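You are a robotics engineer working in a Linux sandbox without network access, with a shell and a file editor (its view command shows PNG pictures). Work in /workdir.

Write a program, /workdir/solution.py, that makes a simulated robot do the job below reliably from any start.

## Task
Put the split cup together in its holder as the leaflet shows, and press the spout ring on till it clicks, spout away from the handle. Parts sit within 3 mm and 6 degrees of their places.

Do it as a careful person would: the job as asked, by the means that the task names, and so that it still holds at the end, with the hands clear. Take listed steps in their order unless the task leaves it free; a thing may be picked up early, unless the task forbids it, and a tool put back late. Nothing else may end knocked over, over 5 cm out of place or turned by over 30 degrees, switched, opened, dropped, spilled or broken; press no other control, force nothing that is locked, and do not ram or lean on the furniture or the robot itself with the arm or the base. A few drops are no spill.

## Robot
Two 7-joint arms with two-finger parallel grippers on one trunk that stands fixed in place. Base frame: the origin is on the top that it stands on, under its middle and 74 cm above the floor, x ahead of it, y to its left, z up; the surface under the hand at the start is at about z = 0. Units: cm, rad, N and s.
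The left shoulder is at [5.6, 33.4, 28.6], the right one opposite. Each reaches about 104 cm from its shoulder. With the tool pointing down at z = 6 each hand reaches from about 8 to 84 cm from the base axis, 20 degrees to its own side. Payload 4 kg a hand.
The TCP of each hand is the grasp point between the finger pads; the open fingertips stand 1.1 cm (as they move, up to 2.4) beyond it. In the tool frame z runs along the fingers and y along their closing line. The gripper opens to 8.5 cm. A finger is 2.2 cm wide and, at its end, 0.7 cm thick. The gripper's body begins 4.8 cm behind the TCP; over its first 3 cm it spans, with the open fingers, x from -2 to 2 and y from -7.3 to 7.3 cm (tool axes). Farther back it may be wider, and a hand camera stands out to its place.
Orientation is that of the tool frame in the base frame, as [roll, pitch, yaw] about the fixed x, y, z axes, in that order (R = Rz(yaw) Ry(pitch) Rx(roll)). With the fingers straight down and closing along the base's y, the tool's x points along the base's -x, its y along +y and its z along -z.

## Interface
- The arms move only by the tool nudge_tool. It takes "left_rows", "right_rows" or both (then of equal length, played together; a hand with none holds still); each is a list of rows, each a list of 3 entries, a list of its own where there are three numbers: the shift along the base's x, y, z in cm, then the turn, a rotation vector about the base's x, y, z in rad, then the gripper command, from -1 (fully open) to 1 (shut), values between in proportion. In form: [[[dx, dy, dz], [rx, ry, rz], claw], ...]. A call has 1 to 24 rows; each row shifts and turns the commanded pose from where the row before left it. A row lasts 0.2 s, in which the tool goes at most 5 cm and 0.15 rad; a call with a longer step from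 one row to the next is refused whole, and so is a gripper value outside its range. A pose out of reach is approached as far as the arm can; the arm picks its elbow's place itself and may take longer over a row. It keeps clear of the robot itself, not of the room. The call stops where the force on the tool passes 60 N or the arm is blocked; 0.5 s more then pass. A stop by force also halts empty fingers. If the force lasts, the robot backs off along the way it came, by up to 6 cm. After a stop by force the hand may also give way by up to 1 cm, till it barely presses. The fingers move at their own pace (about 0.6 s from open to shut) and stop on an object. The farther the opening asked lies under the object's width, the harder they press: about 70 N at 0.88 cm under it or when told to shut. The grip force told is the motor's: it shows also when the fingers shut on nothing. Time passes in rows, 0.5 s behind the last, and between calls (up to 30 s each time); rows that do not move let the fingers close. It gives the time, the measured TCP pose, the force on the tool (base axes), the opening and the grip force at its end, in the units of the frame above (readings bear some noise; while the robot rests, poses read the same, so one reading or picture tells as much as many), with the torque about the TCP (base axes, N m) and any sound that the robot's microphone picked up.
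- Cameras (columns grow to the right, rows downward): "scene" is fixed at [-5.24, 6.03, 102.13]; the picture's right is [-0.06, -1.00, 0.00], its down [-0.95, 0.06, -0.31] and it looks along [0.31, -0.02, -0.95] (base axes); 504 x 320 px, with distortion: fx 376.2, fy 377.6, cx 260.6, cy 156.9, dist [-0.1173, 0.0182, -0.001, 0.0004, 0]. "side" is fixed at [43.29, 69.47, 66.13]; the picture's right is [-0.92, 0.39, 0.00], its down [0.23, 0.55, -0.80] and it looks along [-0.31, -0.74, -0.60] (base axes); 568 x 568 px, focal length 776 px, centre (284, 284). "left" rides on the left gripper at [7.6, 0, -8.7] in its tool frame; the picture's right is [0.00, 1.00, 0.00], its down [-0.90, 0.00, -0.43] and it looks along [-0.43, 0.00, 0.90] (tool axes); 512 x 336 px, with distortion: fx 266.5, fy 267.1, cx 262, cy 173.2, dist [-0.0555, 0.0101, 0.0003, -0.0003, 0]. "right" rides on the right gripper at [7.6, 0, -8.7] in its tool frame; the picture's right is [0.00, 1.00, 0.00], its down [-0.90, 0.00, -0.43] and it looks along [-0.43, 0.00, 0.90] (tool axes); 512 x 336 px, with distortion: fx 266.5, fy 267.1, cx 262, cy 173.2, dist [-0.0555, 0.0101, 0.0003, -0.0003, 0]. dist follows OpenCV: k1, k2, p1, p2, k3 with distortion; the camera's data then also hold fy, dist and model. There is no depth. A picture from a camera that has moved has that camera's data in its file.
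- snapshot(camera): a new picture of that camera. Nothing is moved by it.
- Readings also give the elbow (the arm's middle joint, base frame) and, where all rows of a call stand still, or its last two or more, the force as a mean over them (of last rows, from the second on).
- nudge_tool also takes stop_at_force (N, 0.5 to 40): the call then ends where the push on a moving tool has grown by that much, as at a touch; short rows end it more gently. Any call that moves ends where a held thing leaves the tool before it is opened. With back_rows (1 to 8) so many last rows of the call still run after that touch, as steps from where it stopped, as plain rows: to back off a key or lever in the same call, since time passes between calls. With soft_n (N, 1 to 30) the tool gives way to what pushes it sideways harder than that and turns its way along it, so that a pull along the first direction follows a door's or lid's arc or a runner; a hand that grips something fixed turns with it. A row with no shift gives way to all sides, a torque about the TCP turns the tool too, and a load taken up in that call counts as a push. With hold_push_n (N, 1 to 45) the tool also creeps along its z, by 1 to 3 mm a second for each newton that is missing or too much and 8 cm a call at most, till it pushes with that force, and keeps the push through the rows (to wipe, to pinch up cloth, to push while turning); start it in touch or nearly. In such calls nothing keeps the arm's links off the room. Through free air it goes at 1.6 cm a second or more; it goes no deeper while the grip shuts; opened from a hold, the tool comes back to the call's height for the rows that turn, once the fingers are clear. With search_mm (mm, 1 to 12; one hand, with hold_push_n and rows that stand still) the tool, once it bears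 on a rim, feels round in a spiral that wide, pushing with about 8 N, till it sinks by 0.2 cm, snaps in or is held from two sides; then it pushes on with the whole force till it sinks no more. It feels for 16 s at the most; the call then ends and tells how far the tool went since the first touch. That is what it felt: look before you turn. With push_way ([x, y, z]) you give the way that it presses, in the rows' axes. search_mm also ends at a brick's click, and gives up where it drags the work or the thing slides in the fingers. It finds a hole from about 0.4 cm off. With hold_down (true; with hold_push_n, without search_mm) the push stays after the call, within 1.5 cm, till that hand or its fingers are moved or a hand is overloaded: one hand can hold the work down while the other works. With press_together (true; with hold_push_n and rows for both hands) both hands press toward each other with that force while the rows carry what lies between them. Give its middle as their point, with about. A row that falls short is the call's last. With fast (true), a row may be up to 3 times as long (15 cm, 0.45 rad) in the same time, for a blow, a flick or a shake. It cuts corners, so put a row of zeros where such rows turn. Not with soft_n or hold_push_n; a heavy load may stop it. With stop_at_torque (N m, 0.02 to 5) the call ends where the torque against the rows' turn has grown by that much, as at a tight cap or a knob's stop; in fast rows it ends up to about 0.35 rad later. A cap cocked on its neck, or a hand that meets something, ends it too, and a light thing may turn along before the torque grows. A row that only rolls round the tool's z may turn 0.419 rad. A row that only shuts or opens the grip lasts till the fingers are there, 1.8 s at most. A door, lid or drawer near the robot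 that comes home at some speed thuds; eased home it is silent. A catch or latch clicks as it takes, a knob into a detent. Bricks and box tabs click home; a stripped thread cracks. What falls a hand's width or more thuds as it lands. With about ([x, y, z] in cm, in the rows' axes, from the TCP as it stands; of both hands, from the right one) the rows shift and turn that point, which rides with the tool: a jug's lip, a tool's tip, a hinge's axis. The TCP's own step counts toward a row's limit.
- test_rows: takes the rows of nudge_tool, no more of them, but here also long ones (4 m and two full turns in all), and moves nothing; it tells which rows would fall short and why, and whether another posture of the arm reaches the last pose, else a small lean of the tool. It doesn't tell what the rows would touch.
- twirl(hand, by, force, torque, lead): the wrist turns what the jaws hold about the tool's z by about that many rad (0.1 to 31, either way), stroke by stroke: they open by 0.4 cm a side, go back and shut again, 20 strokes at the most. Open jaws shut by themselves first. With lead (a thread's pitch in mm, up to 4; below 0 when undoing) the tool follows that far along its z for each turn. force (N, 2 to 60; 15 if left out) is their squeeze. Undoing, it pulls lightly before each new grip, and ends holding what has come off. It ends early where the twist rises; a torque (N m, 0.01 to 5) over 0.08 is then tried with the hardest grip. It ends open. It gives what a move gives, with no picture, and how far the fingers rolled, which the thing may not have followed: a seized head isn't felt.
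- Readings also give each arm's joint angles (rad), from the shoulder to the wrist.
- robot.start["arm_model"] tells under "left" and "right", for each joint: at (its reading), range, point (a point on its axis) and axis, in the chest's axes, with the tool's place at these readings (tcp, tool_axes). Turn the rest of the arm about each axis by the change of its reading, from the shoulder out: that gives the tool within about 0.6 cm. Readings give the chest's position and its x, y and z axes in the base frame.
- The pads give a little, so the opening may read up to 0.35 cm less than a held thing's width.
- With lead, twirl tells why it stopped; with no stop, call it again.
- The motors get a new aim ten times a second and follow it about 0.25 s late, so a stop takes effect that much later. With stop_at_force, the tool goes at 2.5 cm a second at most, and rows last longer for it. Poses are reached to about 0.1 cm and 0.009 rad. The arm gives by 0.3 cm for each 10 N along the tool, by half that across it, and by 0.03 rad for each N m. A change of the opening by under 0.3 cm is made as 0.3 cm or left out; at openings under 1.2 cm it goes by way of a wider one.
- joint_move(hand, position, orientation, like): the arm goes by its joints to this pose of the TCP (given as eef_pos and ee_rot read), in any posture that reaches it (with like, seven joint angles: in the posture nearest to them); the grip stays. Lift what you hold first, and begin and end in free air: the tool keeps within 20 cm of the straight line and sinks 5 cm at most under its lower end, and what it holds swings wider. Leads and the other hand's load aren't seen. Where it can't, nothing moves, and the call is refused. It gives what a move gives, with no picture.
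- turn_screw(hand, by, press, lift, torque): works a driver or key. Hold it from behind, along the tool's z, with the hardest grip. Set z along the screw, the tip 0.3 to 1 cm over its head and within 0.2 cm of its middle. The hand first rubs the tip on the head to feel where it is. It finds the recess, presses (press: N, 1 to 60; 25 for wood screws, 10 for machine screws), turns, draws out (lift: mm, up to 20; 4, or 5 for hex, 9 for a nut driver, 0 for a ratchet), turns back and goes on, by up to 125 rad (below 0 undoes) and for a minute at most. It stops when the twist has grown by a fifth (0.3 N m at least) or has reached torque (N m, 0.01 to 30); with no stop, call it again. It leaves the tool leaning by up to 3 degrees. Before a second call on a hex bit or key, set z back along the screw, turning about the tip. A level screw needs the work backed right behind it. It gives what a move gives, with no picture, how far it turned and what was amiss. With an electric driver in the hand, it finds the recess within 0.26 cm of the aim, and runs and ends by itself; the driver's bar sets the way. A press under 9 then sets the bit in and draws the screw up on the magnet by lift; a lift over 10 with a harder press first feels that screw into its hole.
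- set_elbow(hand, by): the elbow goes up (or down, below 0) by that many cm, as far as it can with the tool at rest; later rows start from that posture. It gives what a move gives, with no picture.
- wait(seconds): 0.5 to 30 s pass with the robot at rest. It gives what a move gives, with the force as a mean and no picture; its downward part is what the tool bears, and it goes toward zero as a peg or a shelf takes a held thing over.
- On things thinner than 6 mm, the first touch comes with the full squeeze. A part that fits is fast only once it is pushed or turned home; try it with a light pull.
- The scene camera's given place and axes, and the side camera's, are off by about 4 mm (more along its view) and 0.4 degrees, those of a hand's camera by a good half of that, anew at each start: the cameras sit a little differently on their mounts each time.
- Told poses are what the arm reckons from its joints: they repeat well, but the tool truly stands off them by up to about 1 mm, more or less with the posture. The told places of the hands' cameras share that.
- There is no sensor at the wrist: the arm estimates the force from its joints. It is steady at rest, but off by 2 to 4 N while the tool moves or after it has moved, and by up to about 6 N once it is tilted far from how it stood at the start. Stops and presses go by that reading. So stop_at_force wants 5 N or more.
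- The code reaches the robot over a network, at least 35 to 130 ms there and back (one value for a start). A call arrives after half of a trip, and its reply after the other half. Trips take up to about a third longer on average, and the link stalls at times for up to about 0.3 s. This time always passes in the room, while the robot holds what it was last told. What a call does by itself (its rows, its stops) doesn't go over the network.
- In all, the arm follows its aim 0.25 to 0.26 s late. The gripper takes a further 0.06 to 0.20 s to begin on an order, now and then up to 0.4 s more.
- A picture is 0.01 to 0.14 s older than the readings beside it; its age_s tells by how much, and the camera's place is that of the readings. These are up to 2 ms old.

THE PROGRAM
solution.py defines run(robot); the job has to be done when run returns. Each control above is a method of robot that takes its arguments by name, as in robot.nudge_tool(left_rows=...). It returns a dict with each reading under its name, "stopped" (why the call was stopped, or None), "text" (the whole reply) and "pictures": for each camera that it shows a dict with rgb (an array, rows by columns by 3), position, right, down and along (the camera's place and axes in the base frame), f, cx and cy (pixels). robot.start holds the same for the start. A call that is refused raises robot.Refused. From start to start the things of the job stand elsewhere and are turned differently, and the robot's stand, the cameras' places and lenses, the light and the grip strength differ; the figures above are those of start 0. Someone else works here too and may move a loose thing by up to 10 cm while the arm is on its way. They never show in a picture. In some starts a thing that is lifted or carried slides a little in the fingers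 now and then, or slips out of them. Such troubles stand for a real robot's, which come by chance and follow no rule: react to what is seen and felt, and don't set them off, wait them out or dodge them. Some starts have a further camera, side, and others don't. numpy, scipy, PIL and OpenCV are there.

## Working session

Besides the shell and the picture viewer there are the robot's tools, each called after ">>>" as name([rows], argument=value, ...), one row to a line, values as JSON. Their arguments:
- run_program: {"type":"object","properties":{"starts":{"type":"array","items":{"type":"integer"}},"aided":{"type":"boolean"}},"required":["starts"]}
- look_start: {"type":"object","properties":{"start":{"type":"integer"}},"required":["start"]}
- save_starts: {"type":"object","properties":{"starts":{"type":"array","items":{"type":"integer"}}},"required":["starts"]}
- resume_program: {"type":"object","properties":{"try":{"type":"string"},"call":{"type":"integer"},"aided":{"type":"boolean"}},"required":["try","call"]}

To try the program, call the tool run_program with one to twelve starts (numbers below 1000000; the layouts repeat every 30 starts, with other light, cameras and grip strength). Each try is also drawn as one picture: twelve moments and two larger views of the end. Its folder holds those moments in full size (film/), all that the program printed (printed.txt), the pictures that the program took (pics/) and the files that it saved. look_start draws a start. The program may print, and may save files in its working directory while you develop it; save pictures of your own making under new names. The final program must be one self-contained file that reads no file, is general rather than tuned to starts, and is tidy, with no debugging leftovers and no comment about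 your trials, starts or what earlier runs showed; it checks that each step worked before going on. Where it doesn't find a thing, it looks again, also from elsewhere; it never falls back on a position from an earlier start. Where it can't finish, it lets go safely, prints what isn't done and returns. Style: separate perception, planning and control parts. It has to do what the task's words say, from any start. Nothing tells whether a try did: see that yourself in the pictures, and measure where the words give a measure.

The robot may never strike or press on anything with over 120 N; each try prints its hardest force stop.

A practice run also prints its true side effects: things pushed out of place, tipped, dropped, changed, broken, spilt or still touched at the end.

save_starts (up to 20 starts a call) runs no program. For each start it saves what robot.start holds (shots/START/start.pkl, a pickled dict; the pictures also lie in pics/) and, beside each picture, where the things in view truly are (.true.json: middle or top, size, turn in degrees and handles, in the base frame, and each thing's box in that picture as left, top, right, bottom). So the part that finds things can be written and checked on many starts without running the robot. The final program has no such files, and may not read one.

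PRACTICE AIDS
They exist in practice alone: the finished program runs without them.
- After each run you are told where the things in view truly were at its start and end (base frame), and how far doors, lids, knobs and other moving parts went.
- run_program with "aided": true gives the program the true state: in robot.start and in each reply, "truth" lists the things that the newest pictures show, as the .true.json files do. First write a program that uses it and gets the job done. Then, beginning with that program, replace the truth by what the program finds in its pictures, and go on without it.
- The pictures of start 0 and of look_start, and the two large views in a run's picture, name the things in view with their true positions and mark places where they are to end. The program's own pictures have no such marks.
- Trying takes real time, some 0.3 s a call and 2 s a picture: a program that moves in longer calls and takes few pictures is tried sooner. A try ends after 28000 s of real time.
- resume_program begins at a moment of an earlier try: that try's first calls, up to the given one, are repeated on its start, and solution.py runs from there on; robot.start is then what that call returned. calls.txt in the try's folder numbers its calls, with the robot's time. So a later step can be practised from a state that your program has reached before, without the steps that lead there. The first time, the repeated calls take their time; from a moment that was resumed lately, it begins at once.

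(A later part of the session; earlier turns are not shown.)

>>> run_program(starts=[57,58,59,60], aided=true)

```text
start 57: the program ran to its end; ended at 853 s after 505 calls; force stops 0; side effects: none; picture: runs/016_start57/film.png
truly, at the start (base frame, cm): medium divider middle [23.9, 25.3, 5.4], turned 155.0 degrees; narrow divider middle [18.1, 28.0, 5.4], turned 155.0 degrees; wide divider middle [26.8, 24.0, 5.4], turned 155.0 degrees; medium divider middle [29.7, 22.6, 5.4], turned 155.0 degrees; narrow divider middle [21.0, 26.7, 5.4], turned 155.0 degrees; cup handle middle [37.2, -11.8, 2.4], turned 10.0 degrees; spout ring middle [23.0, -23.6, 1.2], turned 176.0 degrees; cup leaflet middle [54.9, 0.0, 13.3], turned -90.0 degrees; split cup middle [25.0, -0.6, 4.6], turned -180.0 degrees; divider rack middle [23.9, 25.3, 1.3], turned -115.0 degrees
truly, at the end (base frame, cm): medium divider middle [23.4, 0.0, 5.8], turned -180.0 degrees; narrow divider middle [27.9, 0.1, 5.8], turned -180.0 degrees; wide divider middle [24.9, 0.0, 5.8], turned 0.0 degrees; medium divider middle [26.4, 0.0, 5.8], turned -180.0 degrees; narrow divider middle [21.9, -0.1, 5.8], turned 0.0 degrees; cup handle middle [25.0, -7.3, 5.2], turned 0.0 degrees; spout ring middle [24.9, 0.8, 9.0], turned -180.0 degrees; divider rack middle [23.8, 25.5, 1.3], turned -114.0 degrees
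Trouble: DROPPED.
Trouble: DROPPED.
Trouble: the blue divider is not seen where it was left.
Trouble: DROPPED.
The cup is assembled.

start 58: the program ran to its end; ended at 1412 s after 758 calls; force stops 0; side effects: none; picture: runs/016_start58/film.png
truly, at the start (base frame, cm): medium divider middle [21.7, 18.0, 5.4], turned -168.0 degrees; narrow divider middle [15.4, 16.7, 5.4], turned -168.0 degrees; wide divider middle [24.8, 18.7, 5.4], turned -168.0 degrees; medium divider middle [27.9, 19.4, 5.4], turned -168.0 degrees; narrow divider middle [18.5, 17.4, 5.4], turned -168.0 degrees; cup handle middle [3.0, -19.4, 2.4], turned 144.0 degrees; spout ring middle [26.2, -20.9, 1.2], turned -124.0 degrees; cup leaflet middle [48.4, 7.3, 13.3], turned -85.0 degrees; split cup middle [20.0, -0.6, 4.6], turned -180.0 degrees; divider rack middle [21.7, 18.0, 1.3], turned -78.0 degrees
truly, at the end (base frame, cm): medium divider middle [21.5, -0.1, 5.8], turned 180.0 degrees; narrow divider middle [23.0, -0.1, 5.8], turned 179.0 degrees; wide divider middle [20.0, -0.1, 5.8], turned 180.0 degrees; medium divider middle [18.5, -0.1, 5.8], turned 0.0 degrees; narrow divider middle [17.0, -0.1, 5.8], turned 180.0 degrees; cup handle middle [47.9, -26.0, 2.4], turned 0.0 degrees; spout ring middle [26.4, -20.8, 1.2], turned -123.0 degrees
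Trouble: DROPPED.
Trouble: DROPPED.
Trouble: the right hand did not arrive: stopped in row 24 (right hand): the arm was blocked (forearm on something outside); the commanded pose is now the measured one.
Trouble: DROPPED.
Trouble: the right hand did not arrive: None.
Trouble: the right hand did not arrive: None.
Trouble: no handle is in sight.
Trouble: no handle is in sight.
Trouble: no handle is in sight.
Trouble: no handle is in sight.
Trouble: no handle is in sight.
Stopped: 8 attempts failed.
Not in place: handle, spout ring.

start 59: the program ran to its end; ended at 367 s after 234 calls; force stops 0; side effects: none; picture: runs/016_start59/film.png
truly, at the start (base frame, cm): medium divider middle [28.2, 18.3, 5.4], turned -158.0 degrees; narrow divider middle [22.3, 15.9, 5.4], turned -158.0 degrees; wide divider middle [31.2, 19.5, 5.4], turned -158.0 degrees; medium divider middle [34.1, 20.6, 5.4], turned -158.0 degrees; narrow divider middle [25.2, 17.1, 5.4], turned -158.0 degrees; cup handle middle [23.0, -31.5, 2.4], turned -90.0 degrees; spout ring middle [41.8, -20.7, 1.2], turned -178.0 degrees; split cup middle [35.0, -5.6, 4.6], turned -180.0 degrees; divider rack middle [28.2, 18.3, 1.3], turned -68.0 degrees; cup leaflet middle [65.5, -1.1, 13.3], turned -91.0 degrees
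truly, at the end (base frame, cm): medium divider middle [28.3, 18.2, 5.4], turned -158.0 degrees; narrow divider middle [22.3, 15.9, 5.4], turned -158.0 degrees; wide divider middle [35.0, -4.9, 5.8], turned 0.0 degrees; medium divider middle [23.3, 28.5, 0.2], turned 95.0 degrees; narrow divider middle [25.2, 17.1, 5.4], turned -158.0 degrees; cup handle middle [23.0, -31.5, 2.4], turned -90.0 degrees; spout ring middle [41.8, -20.7, 1.2], turned -178.0 degrees; divider rack middle [28.2, 18.3, 1.3], turned -68.0 degrees
Trouble: DROPPED.
Trouble: DROPPED.
Trouble: the right hand did not arrive: out of reach.
Stopped: need at least one array to concatenate.
Not in place: pink divider, pink divider, blue divider, blue divider, handle, spout ring.

start 60: the program ran to its end; ended at 437 s after 206 calls; force stops 0; side effects: none; picture: runs/016_start60/film.png
truly, at the start (base frame, cm): medium divider middle [27.1, 17.3, 5.4], turned 179.0 degrees; narrow divider middle [20.7, 17.4, 5.4], turned 179.0 degrees; wide divider middle [30.3, 17.2, 5.4], turned 179.0 degrees; medium divider middle [33.5, 17.2, 5.4], turned 179.0 degrees; narrow divider middle [23.9, 17.3, 5.4], turned 179.0 degrees; cup handle middle [11.8, 12.9, 2.4], turned 138.0 degrees; spout ring middle [22.5, -22.2, 1.2], turned -128.0 degrees; cup leaflet middle [48.9, 4.8, 13.3], turned -94.0 degrees; split cup middle [20.0, -0.6, 4.6], turned -180.0 degrees; divider rack middle [27.1, 17.3, 1.3], turned -91.0 degrees
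truly, at the end (base frame, cm): medium divider middle [27.1, 17.3, 5.4], turned 179.0 degrees; narrow divider middle [20.7, 17.4, 5.4], turned 179.0 degrees; wide divider middle [32.5, -9.7, 0.2], turned -1.0 degrees; medium divider middle [33.5, 17.2, 5.4], turned 179.0 degrees; narrow divider middle [23.9, 17.3, 5.4], turned 179.0 degrees; cup handle middle [11.8, 12.9, 2.4], turned 138.0 degrees; spout ring middle [22.5, -22.2, 1.2], turned -128.0 degrees; divider rack middle [27.1, 17.3, 1.3], turned -91.0 degrees
Trouble: DROPPED.
Trouble: no hand can take the yellow divider.
Trouble: no hand can take the yellow divider.
Trouble: no hand can take the yellow divider.
Trouble: no hand can take the yellow divider.
Trouble: no hand can take the yellow divider.
Trouble: no hand can take the yellow divider.
Trouble: the right hand was stopped: stopped in row 4 (right hand): the force on the tool changed by as much as was asked; the commanded pose now lies on the row's line, as far along as the tool got.
Stopped: 8 attempts failed.
Not in place: yellow divider, pink divider, pink divider, blue divider, blue divider, handle, spout ring.
```

```bash
cd /workdir; ls; ls runs 2>/dev/null | tail -30; wc -l src/*; cat dev/lg.sh; cat dev/build.sh; cat dev/e8.py
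```

```text
dev
pics
runs
shots
solution.py
src
start0
v
013_start30
013_start31
013_start32
013_start33
013_start34
013_start35
013_start36
013_start38
013_start39
013_start41
013_start42
013_start43
014_start44
014_start45
014_start46
014_start47
014_start48
014_start49
014_start50
014_start51
014_start52
014_start53
015_start54
015_start55
015_start56
015_start57
016_start57
016_start58
016_start59
016_start60
  192 src/a_geometry.py
  142 src/b_models.py
  239 src/c_vision.py
  310 src/d_finding.py
  125 src/e_scene.py
  438 src/f_planning.py
  145 src/g_control.py
  362 src/h_job.py
 1953 total
#!/bin/bash
grep -v '^   #' /workdir/runs/$1/log.txt | cut -c1-${2:-230}
#!/bin/bash
# dev build (with hooks) or final build
cd /workdir
if [ "$1" = final ]; then cat src/[a-h]_*.py | grep -v '# DEV$' > solution.py
else cat src/[a-h]_*.py dev/hooks.py $1 > solution.py; fi
python3 -c "import ast;ast.parse(open('/workdir/solution.py').read())" && wc -l solution.py

# injected slips (dev): open the fingers for a moment in mid carry
import random
_follow0, _pick0, _init0 = Hand.follow, Job.pick, Job.__init__
_D = dict(left=None)
def _init(self, robot):
    _init0(self, robot)
    rnd = _D['rnd'] = random.Random(int(robot.start['pictures']['scene']['rgb'].sum()))
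    _D['steps'] = set(rnd.sample(range(5), 2)) | ({5} if rnd.random() < 0.6 else set()) | ({6} if rnd.random() < 0.3 else set())
def _pick(self, plan):
    if self.done in _D['steps']:
        _D['steps'].discard(self.done); _D['left'] = _D['rnd'].randint(10, 21)
        log("WILLDROP", _D['left'])
    _pick0(self, plan)
def _follow(self, path, **o):
    if _D['left'] is not None and self.part is not None:
        if _D['left'] < len(path):
            k = _D['left']; _D['left'] = None
            rows = self._rows(path[:k + 4])
            for r in rows[k:]: r[2] = 1 - 2 * (self.opening + 1.0) / FULL_OPENING
            if len(rows) > 24: self.link.call("nudge_tool", **{self.side + "_rows": rows[:-24]})
            self.claw = rows[-1][2]
            self.link.call("nudge_tool", **{self.side + "_rows": rows[-24:]})
            self.aim = self.tool; self.part = None
            raise Trouble("DROPPED")
        _D['left'] -= len(path)
    return _follow0(self, path, **o)
Hand.follow, Job.pick, Job.__init__ = _follow, _pick, _init
```

```bash
cd /workdir; cat src/a_geometry.py src/b_models.py src/c_vision.py
```

```text
"""Assemble the split cup: five dividers, the handle, then the spout ring.

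Units are cm, rad and N. Poses are 4 x 4 matrices in the base frame, unless named otherwise.
The file has five parts: geometry, perception, planning, control and the job itself.
"""
import heapq
from collections import namedtuple
from contextlib import suppress
from dataclasses import dataclass
from functools import lru_cache
from itertools import islice, product

import cv2
import numpy as np
from scipy.ndimage import gaussian_filter, map_coordinates
from scipy.spatial import ConvexHull
from scipy.spatial.transform import Rotation

# =====================================================================================
# Geometry
# =====================================================================================

X, Y, UP = np.eye(3)


def pose(at=(0, 0, 0), turn=(0, 0, 0)):
    matrix = np.eye(4)
    matrix[:3, :3] = Rotation.from_rotvec(turn).as_matrix()
    matrix[:3, 3] = at
    return matrix


def upright(x, y, yaw, z=0.0):
    return pose((x, y, z), (0, 0, yaw))


def shifted(frame, by):
    return pose(by) @ frame


def at_height(frame, z):
    return shifted(frame, UP * (z - frame[2, 3]))


def nudged(frame, change):
    """The pose shifted by change[:3] and turned about its own origin by change[3:]."""
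    return pose(frame[:3, 3] + change[:3], change[3:]) @ pose(-frame[:3, 3]) @ frame


def apply(frame, points):
    return np.asarray(points, float) @ frame[:3, :3].T + frame[:3, 3]


def inverse(frame):
    return np.linalg.inv(frame)


def yaw_of(frame):
    return np.arctan2(frame[1, 0], frame[0, 0])


def wrap(angle):
    return (angle + np.pi) % (2 * np.pi) - np.pi


def unit(vectors):
    return vectors / (np.linalg.norm(vectors, axis=-1, keepdims=True) + 1e-12)


def turn_between(a, b):
    """Rotation vector, in the outer frame, that takes pose a's axes to pose b's."""
    return Rotation.from_matrix(b[:3, :3] @ a[:3, :3].T).as_rotvec()


def turn_onto(way, onto):
    """The shortest rotation vector that takes one direction to another."""
    axis = np.cross(way, onto)
    return np.arctan2(np.linalg.norm(axis), np.dot(way, onto)) * unit(axis + 1e-9 * Y)


def gap_between(a, b):
    """Distance and angle between two poses."""
    return np.linalg.norm(a[:3, 3] - b[:3, 3]), np.linalg.norm(turn_between(a, b))


def box(xs, ys, zs, bevel=0.0):
    """Corners of a box, with all edges bevelled if asked."""
    corners = np.array([(x, y, z) for x in xs for y in ys for z in zs], float)
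    if not bevel:
        return corners
    inward = np.sign(corners.mean(0) - corners) * bevel
    return np.vstack([corners + inward * (1 - axis) for axis in np.eye(3)])


def revolve(profile, angles):
    """Corners of the solid swept by (radius, z) points over the angles."""
    return np.array([(r * np.cos(a), r * np.sin(a), z) for r, z in profile for a in angles])


def cylinder(radius, zs, sides=24):
    return revolve([(radius, z) for z in zs], np.arange(sides) * 2 * np.pi / sides)


class Shape:
    """A union of convex solids, with sample points along its edges."""

    def __init__(self, solids, spacing=0.25):
        self.solids, self.corners = solids, np.vstack(solids)
        self.low, self.high = self.corners.min(0), self.corners.max(0)
        self.middle = (self.low + self.high) / 2
        self.radius = np.linalg.norm(self.corners - self.middle, axis=1).max()
        faces, samples = [], []
        for solid in solids:
            hull = ConvexHull(solid)
            faces.append(np.unique(hull.equations.round(6), axis=0))
            samples += self._edge_samples(hull, spacing)
        self.planes = np.tile([0.0, 0.0, 0.0, -1e3], (len(faces), max(map(len, faces)), 1))
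        for padded, planes in zip(self.planes, faces):
            padded[:len(planes)] = planes
        samples = np.array(samples)
        beside = samples[:, 0] + 0.01 * unit(samples[:, 2] + samples[:, 3])
        samples = samples[self.distance(beside) > 1e-3]
        self.points, self.tangents, self.normals_a, self.normals_b = samples.transpose(1, 0, 2)

    @staticmethod
    def _edge_samples(hull, spacing):
        samples = []
        for i, neighbours in enumerate(hull.neighbors):
            for k, j in enumerate(neighbours):
                first, second = hull.equations[i, :3], hull.equations[j, :3]
                if j < i or first @ second > 0.9999:
                    continue
                a, b = hull.points[np.delete(hull.simplices[i], k)]
                count = int(np.linalg.norm(b - a) / spacing + 0.3)
                samples += [(a + (b - a) * (n + 0.5) / count, unit(b - a), first, second)
                            for n in range(count)]
        return samples

    def distance(self, points):
        """Signed distance of points from the shape; too small rather than too large."""
        heights = self.planes[..., :3] @ np.transpose(points) + self.planes[..., 3:]
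        return heights.max(1).min(0)

    def nearest(self, points, limit):
        """The least distance of the points from the shape, up to the limit."""
        near = points[np.all((points > self.low - limit) & (points < self.high + limit), 1)]
        return min(limit, self.distance(near).min()) if len(near) else limit

    def first_hit(self, eye, points, margin=0.0):
        """Where rays from the eye through the points enter the shape (1 is at the point)."""
        rays, hits = points - eye, np.full(len(points), np.inf)
        miss = np.linalg.norm(np.cross(unit(rays), self.middle - eye), axis=1)
        near = np.flatnonzero(miss < self.radius + 2 * margin + 0.01)
        start = (self.planes[..., :3] @ eye + self.planes[..., 3] - margin)[..., None]
        for some in np.array_split(near, len(near) // 1000 + 1):
            slope = self.planes[..., :3] @ rays[some].T
            slope[np.abs(slope) < 1e-9] = 1e-9
            crossing = -start / slope
            enter = np.where(slope < 0, crossing, 0).max(1)
            leave = np.where(slope > 0, crossing, np.inf).min(1)
            hits[some] = np.where(enter < leave, enter, np.inf).min(0)
        return hits

    def underside(self, frame):
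        """Height of the shape's lowest point at this pose."""
        return (self.corners @ frame[2, :3]).min() + frame[2, 3]

    def raised(self, frame, z):
        """The pose moved up or down until the shape's lowest point is at height z."""
        return shifted(frame, UP * (z - self.underside(frame)))

    def resting(self, down):
        """The pose of the shape lying at the origin with this direction of it downward."""
        frame = pose(turn=turn_onto(unit(np.array(down, float)), -UP)) @ pose(-self.middle)
        return self.raised(frame, 0)

    def outline(self, eye, pixel_angle):
        """Points of the silhouette seen from the eye, and the way out of the shape at each."""
        sight = eye - self.points
        on = (np.sum(sight * self.normals_a, 1) > 0) != (np.sum(sight * self.normals_b, 1) > 0)
        points, sight = self.points[on], sight[on]
        out = unit(np.cross(sight, self.tangents[on]))
        out *= np.sign(np.sum(out * (self.normals_a + self.normals_b)[on], 1))[:, None]
        pixel = out * np.linalg.norm(sight, axis=1)[:, None] * pixel_angle
        free = np.abs(np.sum(unit(sight) * self.tangents[on], 1)) < 0.97
        for pixels in (0.15, 2.5):
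            free[free] = np.isinf(self.first_hit(eye, (points + pixels * pixel)[free]))
        return points[free], self.tangents[on][free], out[free]


# A shape at a place.
Body = namedtuple("Body", "shape frame colour", defaults=(None,))


# --- The parts. Each one's origin is at the middle of its underside, z up. ------------

HOLDER_HALF, HOLDER_TOP = 7.2, 2.0
CUP_RADIUS, CUP_FLOOR, CUP_RIM = 5.0, 1.0, 8.6
RIM_MIDDLE, RAIL_FOOT, RAIL_TOP = 4.82, 2.8, 7.6
RING_RESTS, RING_HOME = 8.0, 7.8
DIVIDER_BODY, DIVIDER_TOP, TAB_WIDTH = 7.5, 9.5, 2.4
DIVIDER_WIDTHS = {"yellow": 9.3, "pink": 8.7, "blue": 6.9}
HANDLE_TOP = 4.8
RING_SKIRT, RING_DECK, RING_TOP, COLLAR = 0.76, 1.0, 2.39, (4.32, 4.63)


def divider_shape(width):
    """Flat across x; the tab stands on the middle of the upper edge."""
    sides, half = (-0.15, 0.15), TAB_WIDTH / 2
    tab = [(half, DIVIDER_BODY), (half, DIVIDER_TOP - 0.4), (half - 0.4, DIVIDER_TOP)]
    return Shape([box(sides, (-width / 2, width / 2), (0, DIVIDER_BODY)),
                  np.array([(x, s * y, z) for x in sides for s in (-1, 1) for y, z in tab])], 0.2)


def handle_shape():
    """The T-slot opens toward -y; the loop stands out toward +y."""
    tall = (0, HANDLE_TOP)
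    solids = [box((-1.1, 1.1), (-1.5, -1.1), tall),
              box((-0.68, 0.68), (-1.3, 2.0), (0, 0.8), 0.1),
              box((-0.68, 0.68), (-1.3, 2.0), (HANDLE_TOP - 0.8, HANDLE_TOP), 0.1),
              box((-0.7, 0.7), (1.08, 2.19), tall, 0.14)]
    for side in (-1, 1):
        solids += [box((side * 0.76, side * 1.1), (-2.19, -1.4), tall),
                   box((side * 0.35, side * 1.1), (-2.19, -1.92), tall)]
    return Shape(solids, 0.12)


def ring_shape():
    """A skirt, a deck and a collar; the spout points toward -y through a gap in the collar."""
    inner, outer = COLLAR
    angles = np.linspace(-np.pi / 2, 1.5 * np.pi, 49)
    solids = []
    for n in range(48):
        sector = angles[n:n + 2]
        solids.append(revolve([(5.1, 0), (5.36, 0), (5.36, RING_DECK), (5.1, RING_DECK)], sector))
        solids.append(revolve([(r, z) for r in (inner, 5.15) for z in (RING_SKIRT, RING_DECK)], sector))
        if 3 <= n < 45:
            solids.append(revolve([(r, z) for r in COLLAR for z in (RING_SKIRT, RING_TOP)], sector))
    wall = [(1.62, -4.0, 1.0), (1.87, -4.25, 1.0), (1.62, -4.0, RING_TOP), (1.87, -4.25, RING_TOP),
            (0.75, -7.0, 2.0), (1.0, -7.0, 2.0), (0.75, -7.0, RING_TOP), (1.0, -7.0, RING_TOP)]
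    floor = [(1.7, -4.14, 0.9), (1.7, -4.14, 1.15), (0.9, -7.0, 2.0), (0.9, -7.0, 2.1)]
    mirror = np.array([-1, 1, 1])
    return Shape(solids + [np.array(wall), wall * mirror, np.vstack([floor, floor * mirror])], 0.3)


@dataclass(eq=False)
class Kind:
    """A sort of part. Its underside meets the cup at the height entry; below guided it is in its guide.

    twins are the turns that leave it looking the same, downs the directions in which it can rest.
    """
    name: str
    shape: Shape
    colour: str
    entry: float
    guided: float
    twins: list
    downs: list

    def apart(self, a, b):
        """How far the part at pose a is from covering itself at pose b."""
        corners = self.shape.corners
        return min(np.linalg.norm(apply(a @ twin, corners) - apply(b, corners), axis=1).max()
                   for twin in self.twins)


YELLOW, PINK, BLUE = DIVIDERS = [
    Kind(f"{colour} divider", divider_shape(width), colour, CUP_RIM, 7.55, [pose(), pose(turn=np.pi * UP)], [X, -X])
    for colour, width in DIVIDER_WIDTHS.items()]
HANDLE = Kind("handle", handle_shape(), "teal", RAIL_TOP, 7.0, [pose(), pose(HANDLE_TOP * UP, np.pi * Y)],
              [-UP, UP, -Y, 0.13 * Y + X, 0.13 * Y - X])
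RING = Kind("spout ring", ring_shape(), "teal", CUP_RIM, 8.2, [pose()], [-UP])

# The leaflet's steps: each part with its pose in the cup, whose rail faces -y.
STEPS = [(kind, upright(x, 0, 0, CUP_FLOOR))
         for kind, x in ((YELLOW, 0), (PINK, 1.5), (PINK, -1.5), (BLUE, 3), (BLUE, -3))]
STEPS += [(HANDLE, upright(0, -7.3, np.pi, RAIL_FOOT)), (RING, upright(0, 0, np.pi, RING_RESTS))]

HOLDER = Shape([box((-HOLDER_HALF, HOLDER_HALF), (-HOLDER_HALF, HOLDER_HALF), (0, HOLDER_TOP))], 0.3)
CUP_WALL = Shape([revolve([(r, z) for r in (4.65, CUP_RADIUS) for z in (HOLDER_TOP, CUP_RIM)], (a, a + np.pi / 12))
                  for a in np.arange(24) * np.pi / 12], 0.7)
CUP = Shape(CUP_WALL.solids + [box((-1.1, 1.1), (-6.2, -4.7), (1.0, RAIL_FOOT)),
                               box((-0.7, 0.7), (-5.7, -4.7), (RAIL_FOOT, RAIL_TOP))], 0.7)
RACK_HALF, RACK_TOP, RACK_FLOOR = (8.2, 5.4), 2.6, 0.6
RACK = Shape([box((-RACK_HALF[0], RACK_HALF[0]), (-RACK_HALF[1], RACK_HALF[1]), (0, RACK_TOP))], 0.3)
RACK_SLOTS = 3.2 * np.arange(-2, 3)

# The leaflet's origin is the middle of its foot; the sheet leans back toward +x.
LEAFLET_SLOPE = np.array([np.cos(1.1), 0, np.sin(1.1)])
LEAFLET = Shape([np.array([(x, y, z) for y in (-21, 21)
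                           for x, z in ((0, 0), (13.6, 26.7), (19.5, 0))], float)], 1.0)
MAST = Shape([cylinder(4.8, (0, 9), 16), box((-12, 7.4), (-2.55, 2.55), (9, 11)),
              np.vstack([box((-3, 1), (-2, 2), (11,)), box((-16, -12), (-2, 2), (60,))])], 1.0)
SHOULDERS = {"left": np.array([6.0, 33.2, 28.6]), "right": np.array([6.0, -33.2, 28.6])}
ARM_BASE = Shape([cylinder(5.0, (0, 33), 12)], 1.5)
ROBOT = [Body(MAST, np.eye(4))] + [Body(ARM_BASE, pose(at * (1, 1, 0))) for at in SHOULDERS.values()]


# --- The gripper, in the tool frame. ---------------------------------------------------

CAMERA_AT = np.array([7.6, 0.0, -8.7])
CAMERA_PITCH = 0.445
FULL_OPENING = 8.5


def fingertip(opening):
    """How far the fingertips stand beyond the TCP; they swing out on their links as they shut."""
    return np.sqrt(5.7 ** 2 - (opening / 2 - 0.5) ** 2) - 3.2


def finger_solids(opening):
    tip, half = fingertip(opening), opening / 2
    elbow = 5.9 + 0.17 * opening
    solids = []
    for side in (-1, 1):
        solids += [box((-1.1, 1.1), (side * half, side * (half + 0.7)), (tip - 3.8, tip)),
                   box((-0.8, 0.8), (side * half, side * (half + 1.3)), (tip - 3.8, tip - 0.6))]
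        links = [(half, tip - 3.8), (half + 1.4, tip - 3.8), (half + 3.1, tip - 4.6),
                 (elbow, tip - 9.2), (0.6, -8.0)]
        solids.append(np.array([(x, side * y, z) for x in (-1.9, 1.9) for y, z in links]))
    return solids


@lru_cache(maxsize=None)
def _gripper(opening):
    return Shape(finger_solids(opening) + [
        box((-2, 2), (-4.3, 4.3), (-10, -4.8)), cylinder(4.0, (-32, -9.5), 8),
        box((3, 10), (-1.8, 1.8), (-12.5, -7.8)), box((3, 8.3), (-4.5, 4.5), (-18.5, -12.5)),
        box((-5.4, -3), (-1.8, 1.8), (-12.5, -8.2))], 0.6)


def gripper(opening):
    """The whole hand with its cameras and wrist."""
    return _gripper(round(float(np.clip(opening, 0, FULL_OPENING)), 1))


# =====================================================================================
# Perception
# =====================================================================================

# Middle and half width of the hue in degrees, then least and most saturation. Yellow pales in bright light.
COLOURS = {"wood": [(32, 17, 0.15, 0.56)], "yellow": [(43, 18, 0.55, 2), (60, 10, 0.33, 2)],
           "pink": [(348, 30, 0.33, 2)], "blue": [(238, 24, 0.34, 2)], "teal": [(177, 17, 0.33, 2)]}

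# Pixels between samples across an edge; the power that keeps a blurred edge in its place.
STEP, GAMMA = 0.5, 1.35


def ramp(values, middle, width):
    return np.clip((values - middle) / width + 0.5, 0, 1)


def balanced(rgb):
    """The picture with the colour cast taken out, so that the table is grey."""
    image = rgb.astype(np.float32) + 4
    pixels = image[::4, ::4].reshape(-1, 3)
    usable = (pixels.min(1) > 50) & (pixels.max(1) < 254)
    if usable.sum() < 100:
        return image
    chroma = np.log(pixels[usable] / pixels[usable][:, 1:2])
    chroma = chroma[np.abs(chroma).max(1) < max(0.4, np.median(np.abs(chroma).max(1)))]
    counts, reds, blues = np.histogram2d(chroma[:, 0], chroma[:, 2], 40, [(-0.4, 0.4)] * 2)
    red, blue = np.unravel_index(cv2.GaussianBlur(counts, (0, 0), 1.0).argmax(), counts.shape)
    return image / np.exp([reds[red] + 0.01, 0, blues[blue] + 0.01]).astype(np.float32)


class View:
    """One picture, with its camera's lens and place."""

    def __init__(self, picture, tool=None, opening=None):
        self.image = balanced(picture["rgb"])
        self.focal = np.array([picture["f"], picture.get("fy", picture["f"])])
        self.centre = np.array([picture["cx"], picture["cy"]])
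        self.lens = np.array(picture.get("dist", np.zeros(5)), float)
        self.told = np.eye(4)
        axes = np.column_stack([picture["right"], picture["down"], picture["along"]])
        self.told[:3, :3] = Rotation.from_matrix(axes).as_matrix()
        self.told[:3, 3] = picture["position"]
        self.camera, self.tool = self.told, tool
        self.fingers = [] if tool is None else [Body(Shape(finger_solids(opening), 5), tool)]
        self._hsv = cv2.cvtColor(cv2.GaussianBlur(self.image, (0, 0), 0.5) / 255, cv2.COLOR_RGB2HSV)
        self._maps = {}

    def correct(self, mount):
        """Allow for how the camera truly sits on its mount."""
        self.camera = self.told @ mount
        return self

    def colour(self, name):
        """How much each pixel has the named colour, from 0 to 1."""
        if name not in self._maps:
            hue, saturation, value = cv2.split(self._hsv)
            self._maps[name] = ramp(value, 0.07, 0.04) * np.max(
                [ramp(-np.abs((hue - middle + 180) % 360 - 180), -half, 8) * ramp(-saturation, -most, 0.1)
                 * ramp(saturation, least, 0.4 * min(least, 0.35)) for middle, half, least, most in COLOURS[name]], 0)
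        return self._maps[name]

    def pixels(self, local):
        """Pixels of points given in the camera's frame."""
        depth = np.maximum(local[..., 2], 1e-3)
        x, y = np.clip(local[..., 0] / depth, -1.6, 1.6), np.clip(local[..., 1] / depth, -1.6, 1.6)
        k1, k2, p1, p2, k3 = self.lens
        r2 = x * x + y * y
        scale = 1 + r2 * (k1 + r2 * (k2 + r2 * k3))
        bent = np.stack([x * scale + 2 * p1 * x * y + p2 * (r2 + 2 * x * x),
                         y * scale + p1 * (r2 + 2 * y * y) + 2 * p2 * x * y], -1)
        return bent * self.focal + self.centre

    def project(self, points):
        return self.pixels(apply(inverse(self.camera), points))

    def on_level(self, pixels, height):
        """The points at this height that the pixels show, and their depths."""
        matrix = np.array([[self.focal[0], 0, self.centre[0]], [0, self.focal[1], self.centre[1]], [0, 0, 1]])
        rays = cv2.undistortPoints(np.reshape(pixels, (-1, 1, 2)).astype(float), matrix, self.lens)[:, 0]
        rays = np.column_stack([rays, np.ones(len(rays))]) @ self.camera[:3, :3].T
        depths = (height - self.camera[2, 3]) / np.minimum(rays[:, 2], -1e-3)
        return self.camera[:3, 3] + rays * depths[:, None], depths

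    def inside(self, pixels, border=0):
        size = np.array(self.image.shape[1::-1])
        return np.all((pixels >= border) & (pixels <= size - 1 - border), -1)

    def unhidden(self, points, others=(), colour=None):
        """Which points have no finger or other body before them, and not that colour right behind."""
        nearest, blends = np.full(len(points), np.inf), np.zeros(len(points), bool)
        for margin, group in ((0.3, self.fingers), (0.15, others)):
            for body in group:
                back = inverse(body.frame)
                hit = body.shape.first_hit(apply(back, self.camera[:3, 3]), apply(back, points), margin)
                blends[hit < nearest] = colour is not None and body.colour == colour
                nearest = np.minimum(nearest, hit)
        return (nearest > 1) & ~blends

    def shows(self, body, others):
        """The share of a body's visible edges that have its colour just inside them."""
        shape = body.shape
        points = apply(body.frame, shape.points - 0.17 * unit(shape.normals_a + shape.normals_b))
        pixels = self.project(points)
        pixels = pixels[self.inside(pixels) & self.unhidden(points, others)]
        return sample(self.colour(body.colour), pixels[None]).mean() if len(pixels) > 8 else 0.0


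def sample(image, pixels):
    pixels = pixels.astype(np.float32)
    return cv2.remap(image, pixels[..., 0], pixels[..., 1], cv2.INTER_LINEAR,
                     borderMode=cv2.BORDER_REPLICATE)


def steepest_fall(profiles, allowed):
    """Index, with a fraction, and size of the steepest fall in each row."""
    offsets = np.arange(-4, 5)
    kernel = (-offsets * np.exp(-0.5 * (offsets * STEP / 0.6) ** 2)).astype(np.float32)
    fall = cv2.filter2D(profiles.astype(np.float32), -1, kernel[None] / kernel[:4].sum(),
                        borderType=cv2.BORDER_REPLICATE)
    peak = np.zeros(fall.shape, bool)
    peak[:, 1:-1] = (fall[:, 1:-1] >= fall[:, :-2]) & (fall[:, 1:-1] > fall[:, 2:])
    merit = fall * peak * allowed
    best = np.clip(merit.argmax(1), 1, fall.shape[1] - 2)
    rows = np.arange(len(fall))
    before, at, after = (fall[rows, best + k] for k in (-1, 0, 1))
    fraction = np.clip(0.5 * (before - after) / np.minimum(before - 2 * at + after, -1e-9), -0.5, 0.5)
    return best + fraction, np.where(merit.max(1) > 0, at, 0)


class Outline:
    """The silhouette of a coloured shape."""

    def __init__(self, shape, colour, others=()):
        self.shape, self.colour, self.others = shape, colour, others

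    def edges(self, view, eye):
        return self.shape.outline(eye, 1 / view.focal[0])

    def locate(self, view, lines, offsets, reach):
        """Along each line of pixels, where the colour ends, and whether it clearly does."""
        rows = np.arange(len(lines))[:, None]
        kernel = np.array([[1, 1, 1, 1, 0, 0, 0, -1, -1, -1, -1]], np.float32) / 4
        drop = cv2.filter2D(sample(view.colour(self.colour), lines), -1, kernel,
                            borderType=cv2.BORDER_REPLICATE)
        rough = (drop * (np.abs(offsets) <= reach) * (1 - 0.4 * (offsets / reach) ** 2)).argmax(1)
        rough = np.clip(rough, 6, len(offsets) - 7)[:, None]
        colours = 255 * (sample(view.image, lines) / 255) ** GAMMA
        inner = colours[rows, rough + np.arange(-6, -3)].mean(1)
        outer = unit(colours[rows, rough + np.arange(4, 7)].mean(1) + 2.5)
        own = unit(inner - np.sum(inner * outer, 1, keepdims=True) * outer)
        near = np.abs(np.arange(len(offsets)) - rough) <= 4
        index, size = steepest_fall(np.sum(colours * own[:, None], 2), near)
        return offsets[0] + index * STEP, (drop[rows, rough][:, 0] > 0.4) & (size > 1.0)


class Rim:
    """The middle line of the cup's rim, which is lighter than what lies to either side."""

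    def __init__(self, others=()):
        self.others, self.colour = others, None

    def edges(self, view, eye):
        radial = revolve([(1, 0)], np.arange(180) * 2 * np.pi / 180)
        return radial * RIM_MIDDLE + UP * CUP_RIM, np.cross(UP, radial), radial

    def locate(self, view, lines, offsets, reach):
        light = sample(view.image, lines).min(2)
        kernel = np.array([[-1, -1, -1, 0, 0, 2, 2, 2, 0, 0, -1, -1, -1]], np.float32)
        ridge = cv2.filter2D(light, -1, kernel, borderType=cv2.BORDER_REPLICATE)
        crest = (ridge * (np.abs(offsets) <= reach) * (1 - 0.4 * (offsets / reach) ** 2)).argmax(1)
        steps = np.arange(len(offsets)) - crest[:, None]
        outer, fall = steepest_fall(light, (steps >= 0) & (steps <= 6))
        inner, rise = steepest_fall(-light, (steps <= 0) & (steps >= -6))
        return offsets[0] + (inner + outer) / 2 * STEP, np.minimum(rise, fall) > 0.04 * light.max(1)


class Match:
    """A model's edge points, each paired with the edge found beside it in a picture."""

    def __init__(self, model, view, frame, camera, reach):
        self.view = view
        to_camera = inverse(camera) @ frame
        points, tangents, out = model.edges(view, inverse(to_camera)[:3, 3])
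        at, ahead, outside = (view.pixels(apply(to_camera, points + 0.02 * way))
                              for way in (0, tangents, out))
        normals = unit((ahead - at)[:, ::-1] * [1, -1])
        normals *= np.sign(np.sum(normals * (outside - at), 1))[:, None]
        seen = view.inside(at, 4)
        seen[seen] = view.unhidden(apply(view.camera @ to_camera, points[seen]), model.others, model.colour)
        points, at, normals = points[seen], at[seen], normals[seen]
        self.expected = len(points)
        shift, found = np.zeros(0), np.zeros(0, bool)
        if self.expected:
            offsets = np.arange(-reach - 3, reach + 3.01, STEP)
            lines = at[:, None] + offsets[None, :, None] * normals[:, None]
            shift, found = model.locate(view, lines, offsets, reach)
        self.points, self.normals = points[found], normals[found]
        self.targets = at[found] + shift[found, None] * self.normals

    def errors(self, frame, camera):
        at = self.view.pixels(apply(inverse(camera) @ frame, self.points))
        return np.sum((at - self.targets) * self.normals, 1)


class Fit:
    """Numbers that make models' edges fall on the pictures' edges.

    items are (model, view) pairs; place(x) gives a (model pose, camera pose) pair for each.
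    spread says how far from zero each number is expected to lie. Afterwards x holds the numbers,
    support the share of each item's edge points that was confirmed and count their number.
    """

    def __init__(self, items, place, spread, reaches=(8, 5, 3, 2, 2), start=None):
        spread = np.asarray(spread, float)
        self.x = np.zeros(len(spread)) if start is None else np.array(start, float)
        for reach in reaches:
            self.matches = [Match(model, view, *poses, reach)
                            for (model, view), poses in zip(items, place(self.x))]
            for scale in (reach / 2, reach / 3, reach / 4, reach / 5):
                self._descend(place, spread, scale)
        self.places = place(self.x)
        self.count = np.array([np.sum(np.abs(match.errors(*poses)) < 1.0)
                               for match, poses in zip(self.matches, self.places)])
        self.expected = np.array([match.expected for match in self.matches])
        self.support = self.count / np.maximum(self.expected, 1)

    def _errors(self, places):
        return np.concatenate([match.errors(*poses) for match, poses in zip(self.matches, places)])

    def _descend(self, place, spread, scale):
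        errors = self._errors(place(self.x))
        slopes = np.column_stack([(self._errors(place(self.x + 1e-4 * axis)) - errors) / 1e-4
                                  for axis in np.eye(len(self.x))])
        weights = 1 / (1 + (errors / scale) ** 2) ** 2 / max(1.0, scale) ** 2
        stiffness = slopes.T @ (slopes * weights[:, None]) + np.diag(spread ** -2)
        self.x = self.x - np.linalg.solve(stiffness, slopes.T @ (weights * errors) + self.x / spread ** 2)
        self.doubt = np.sqrt(np.diag(np.linalg.inv(stiffness)))
```

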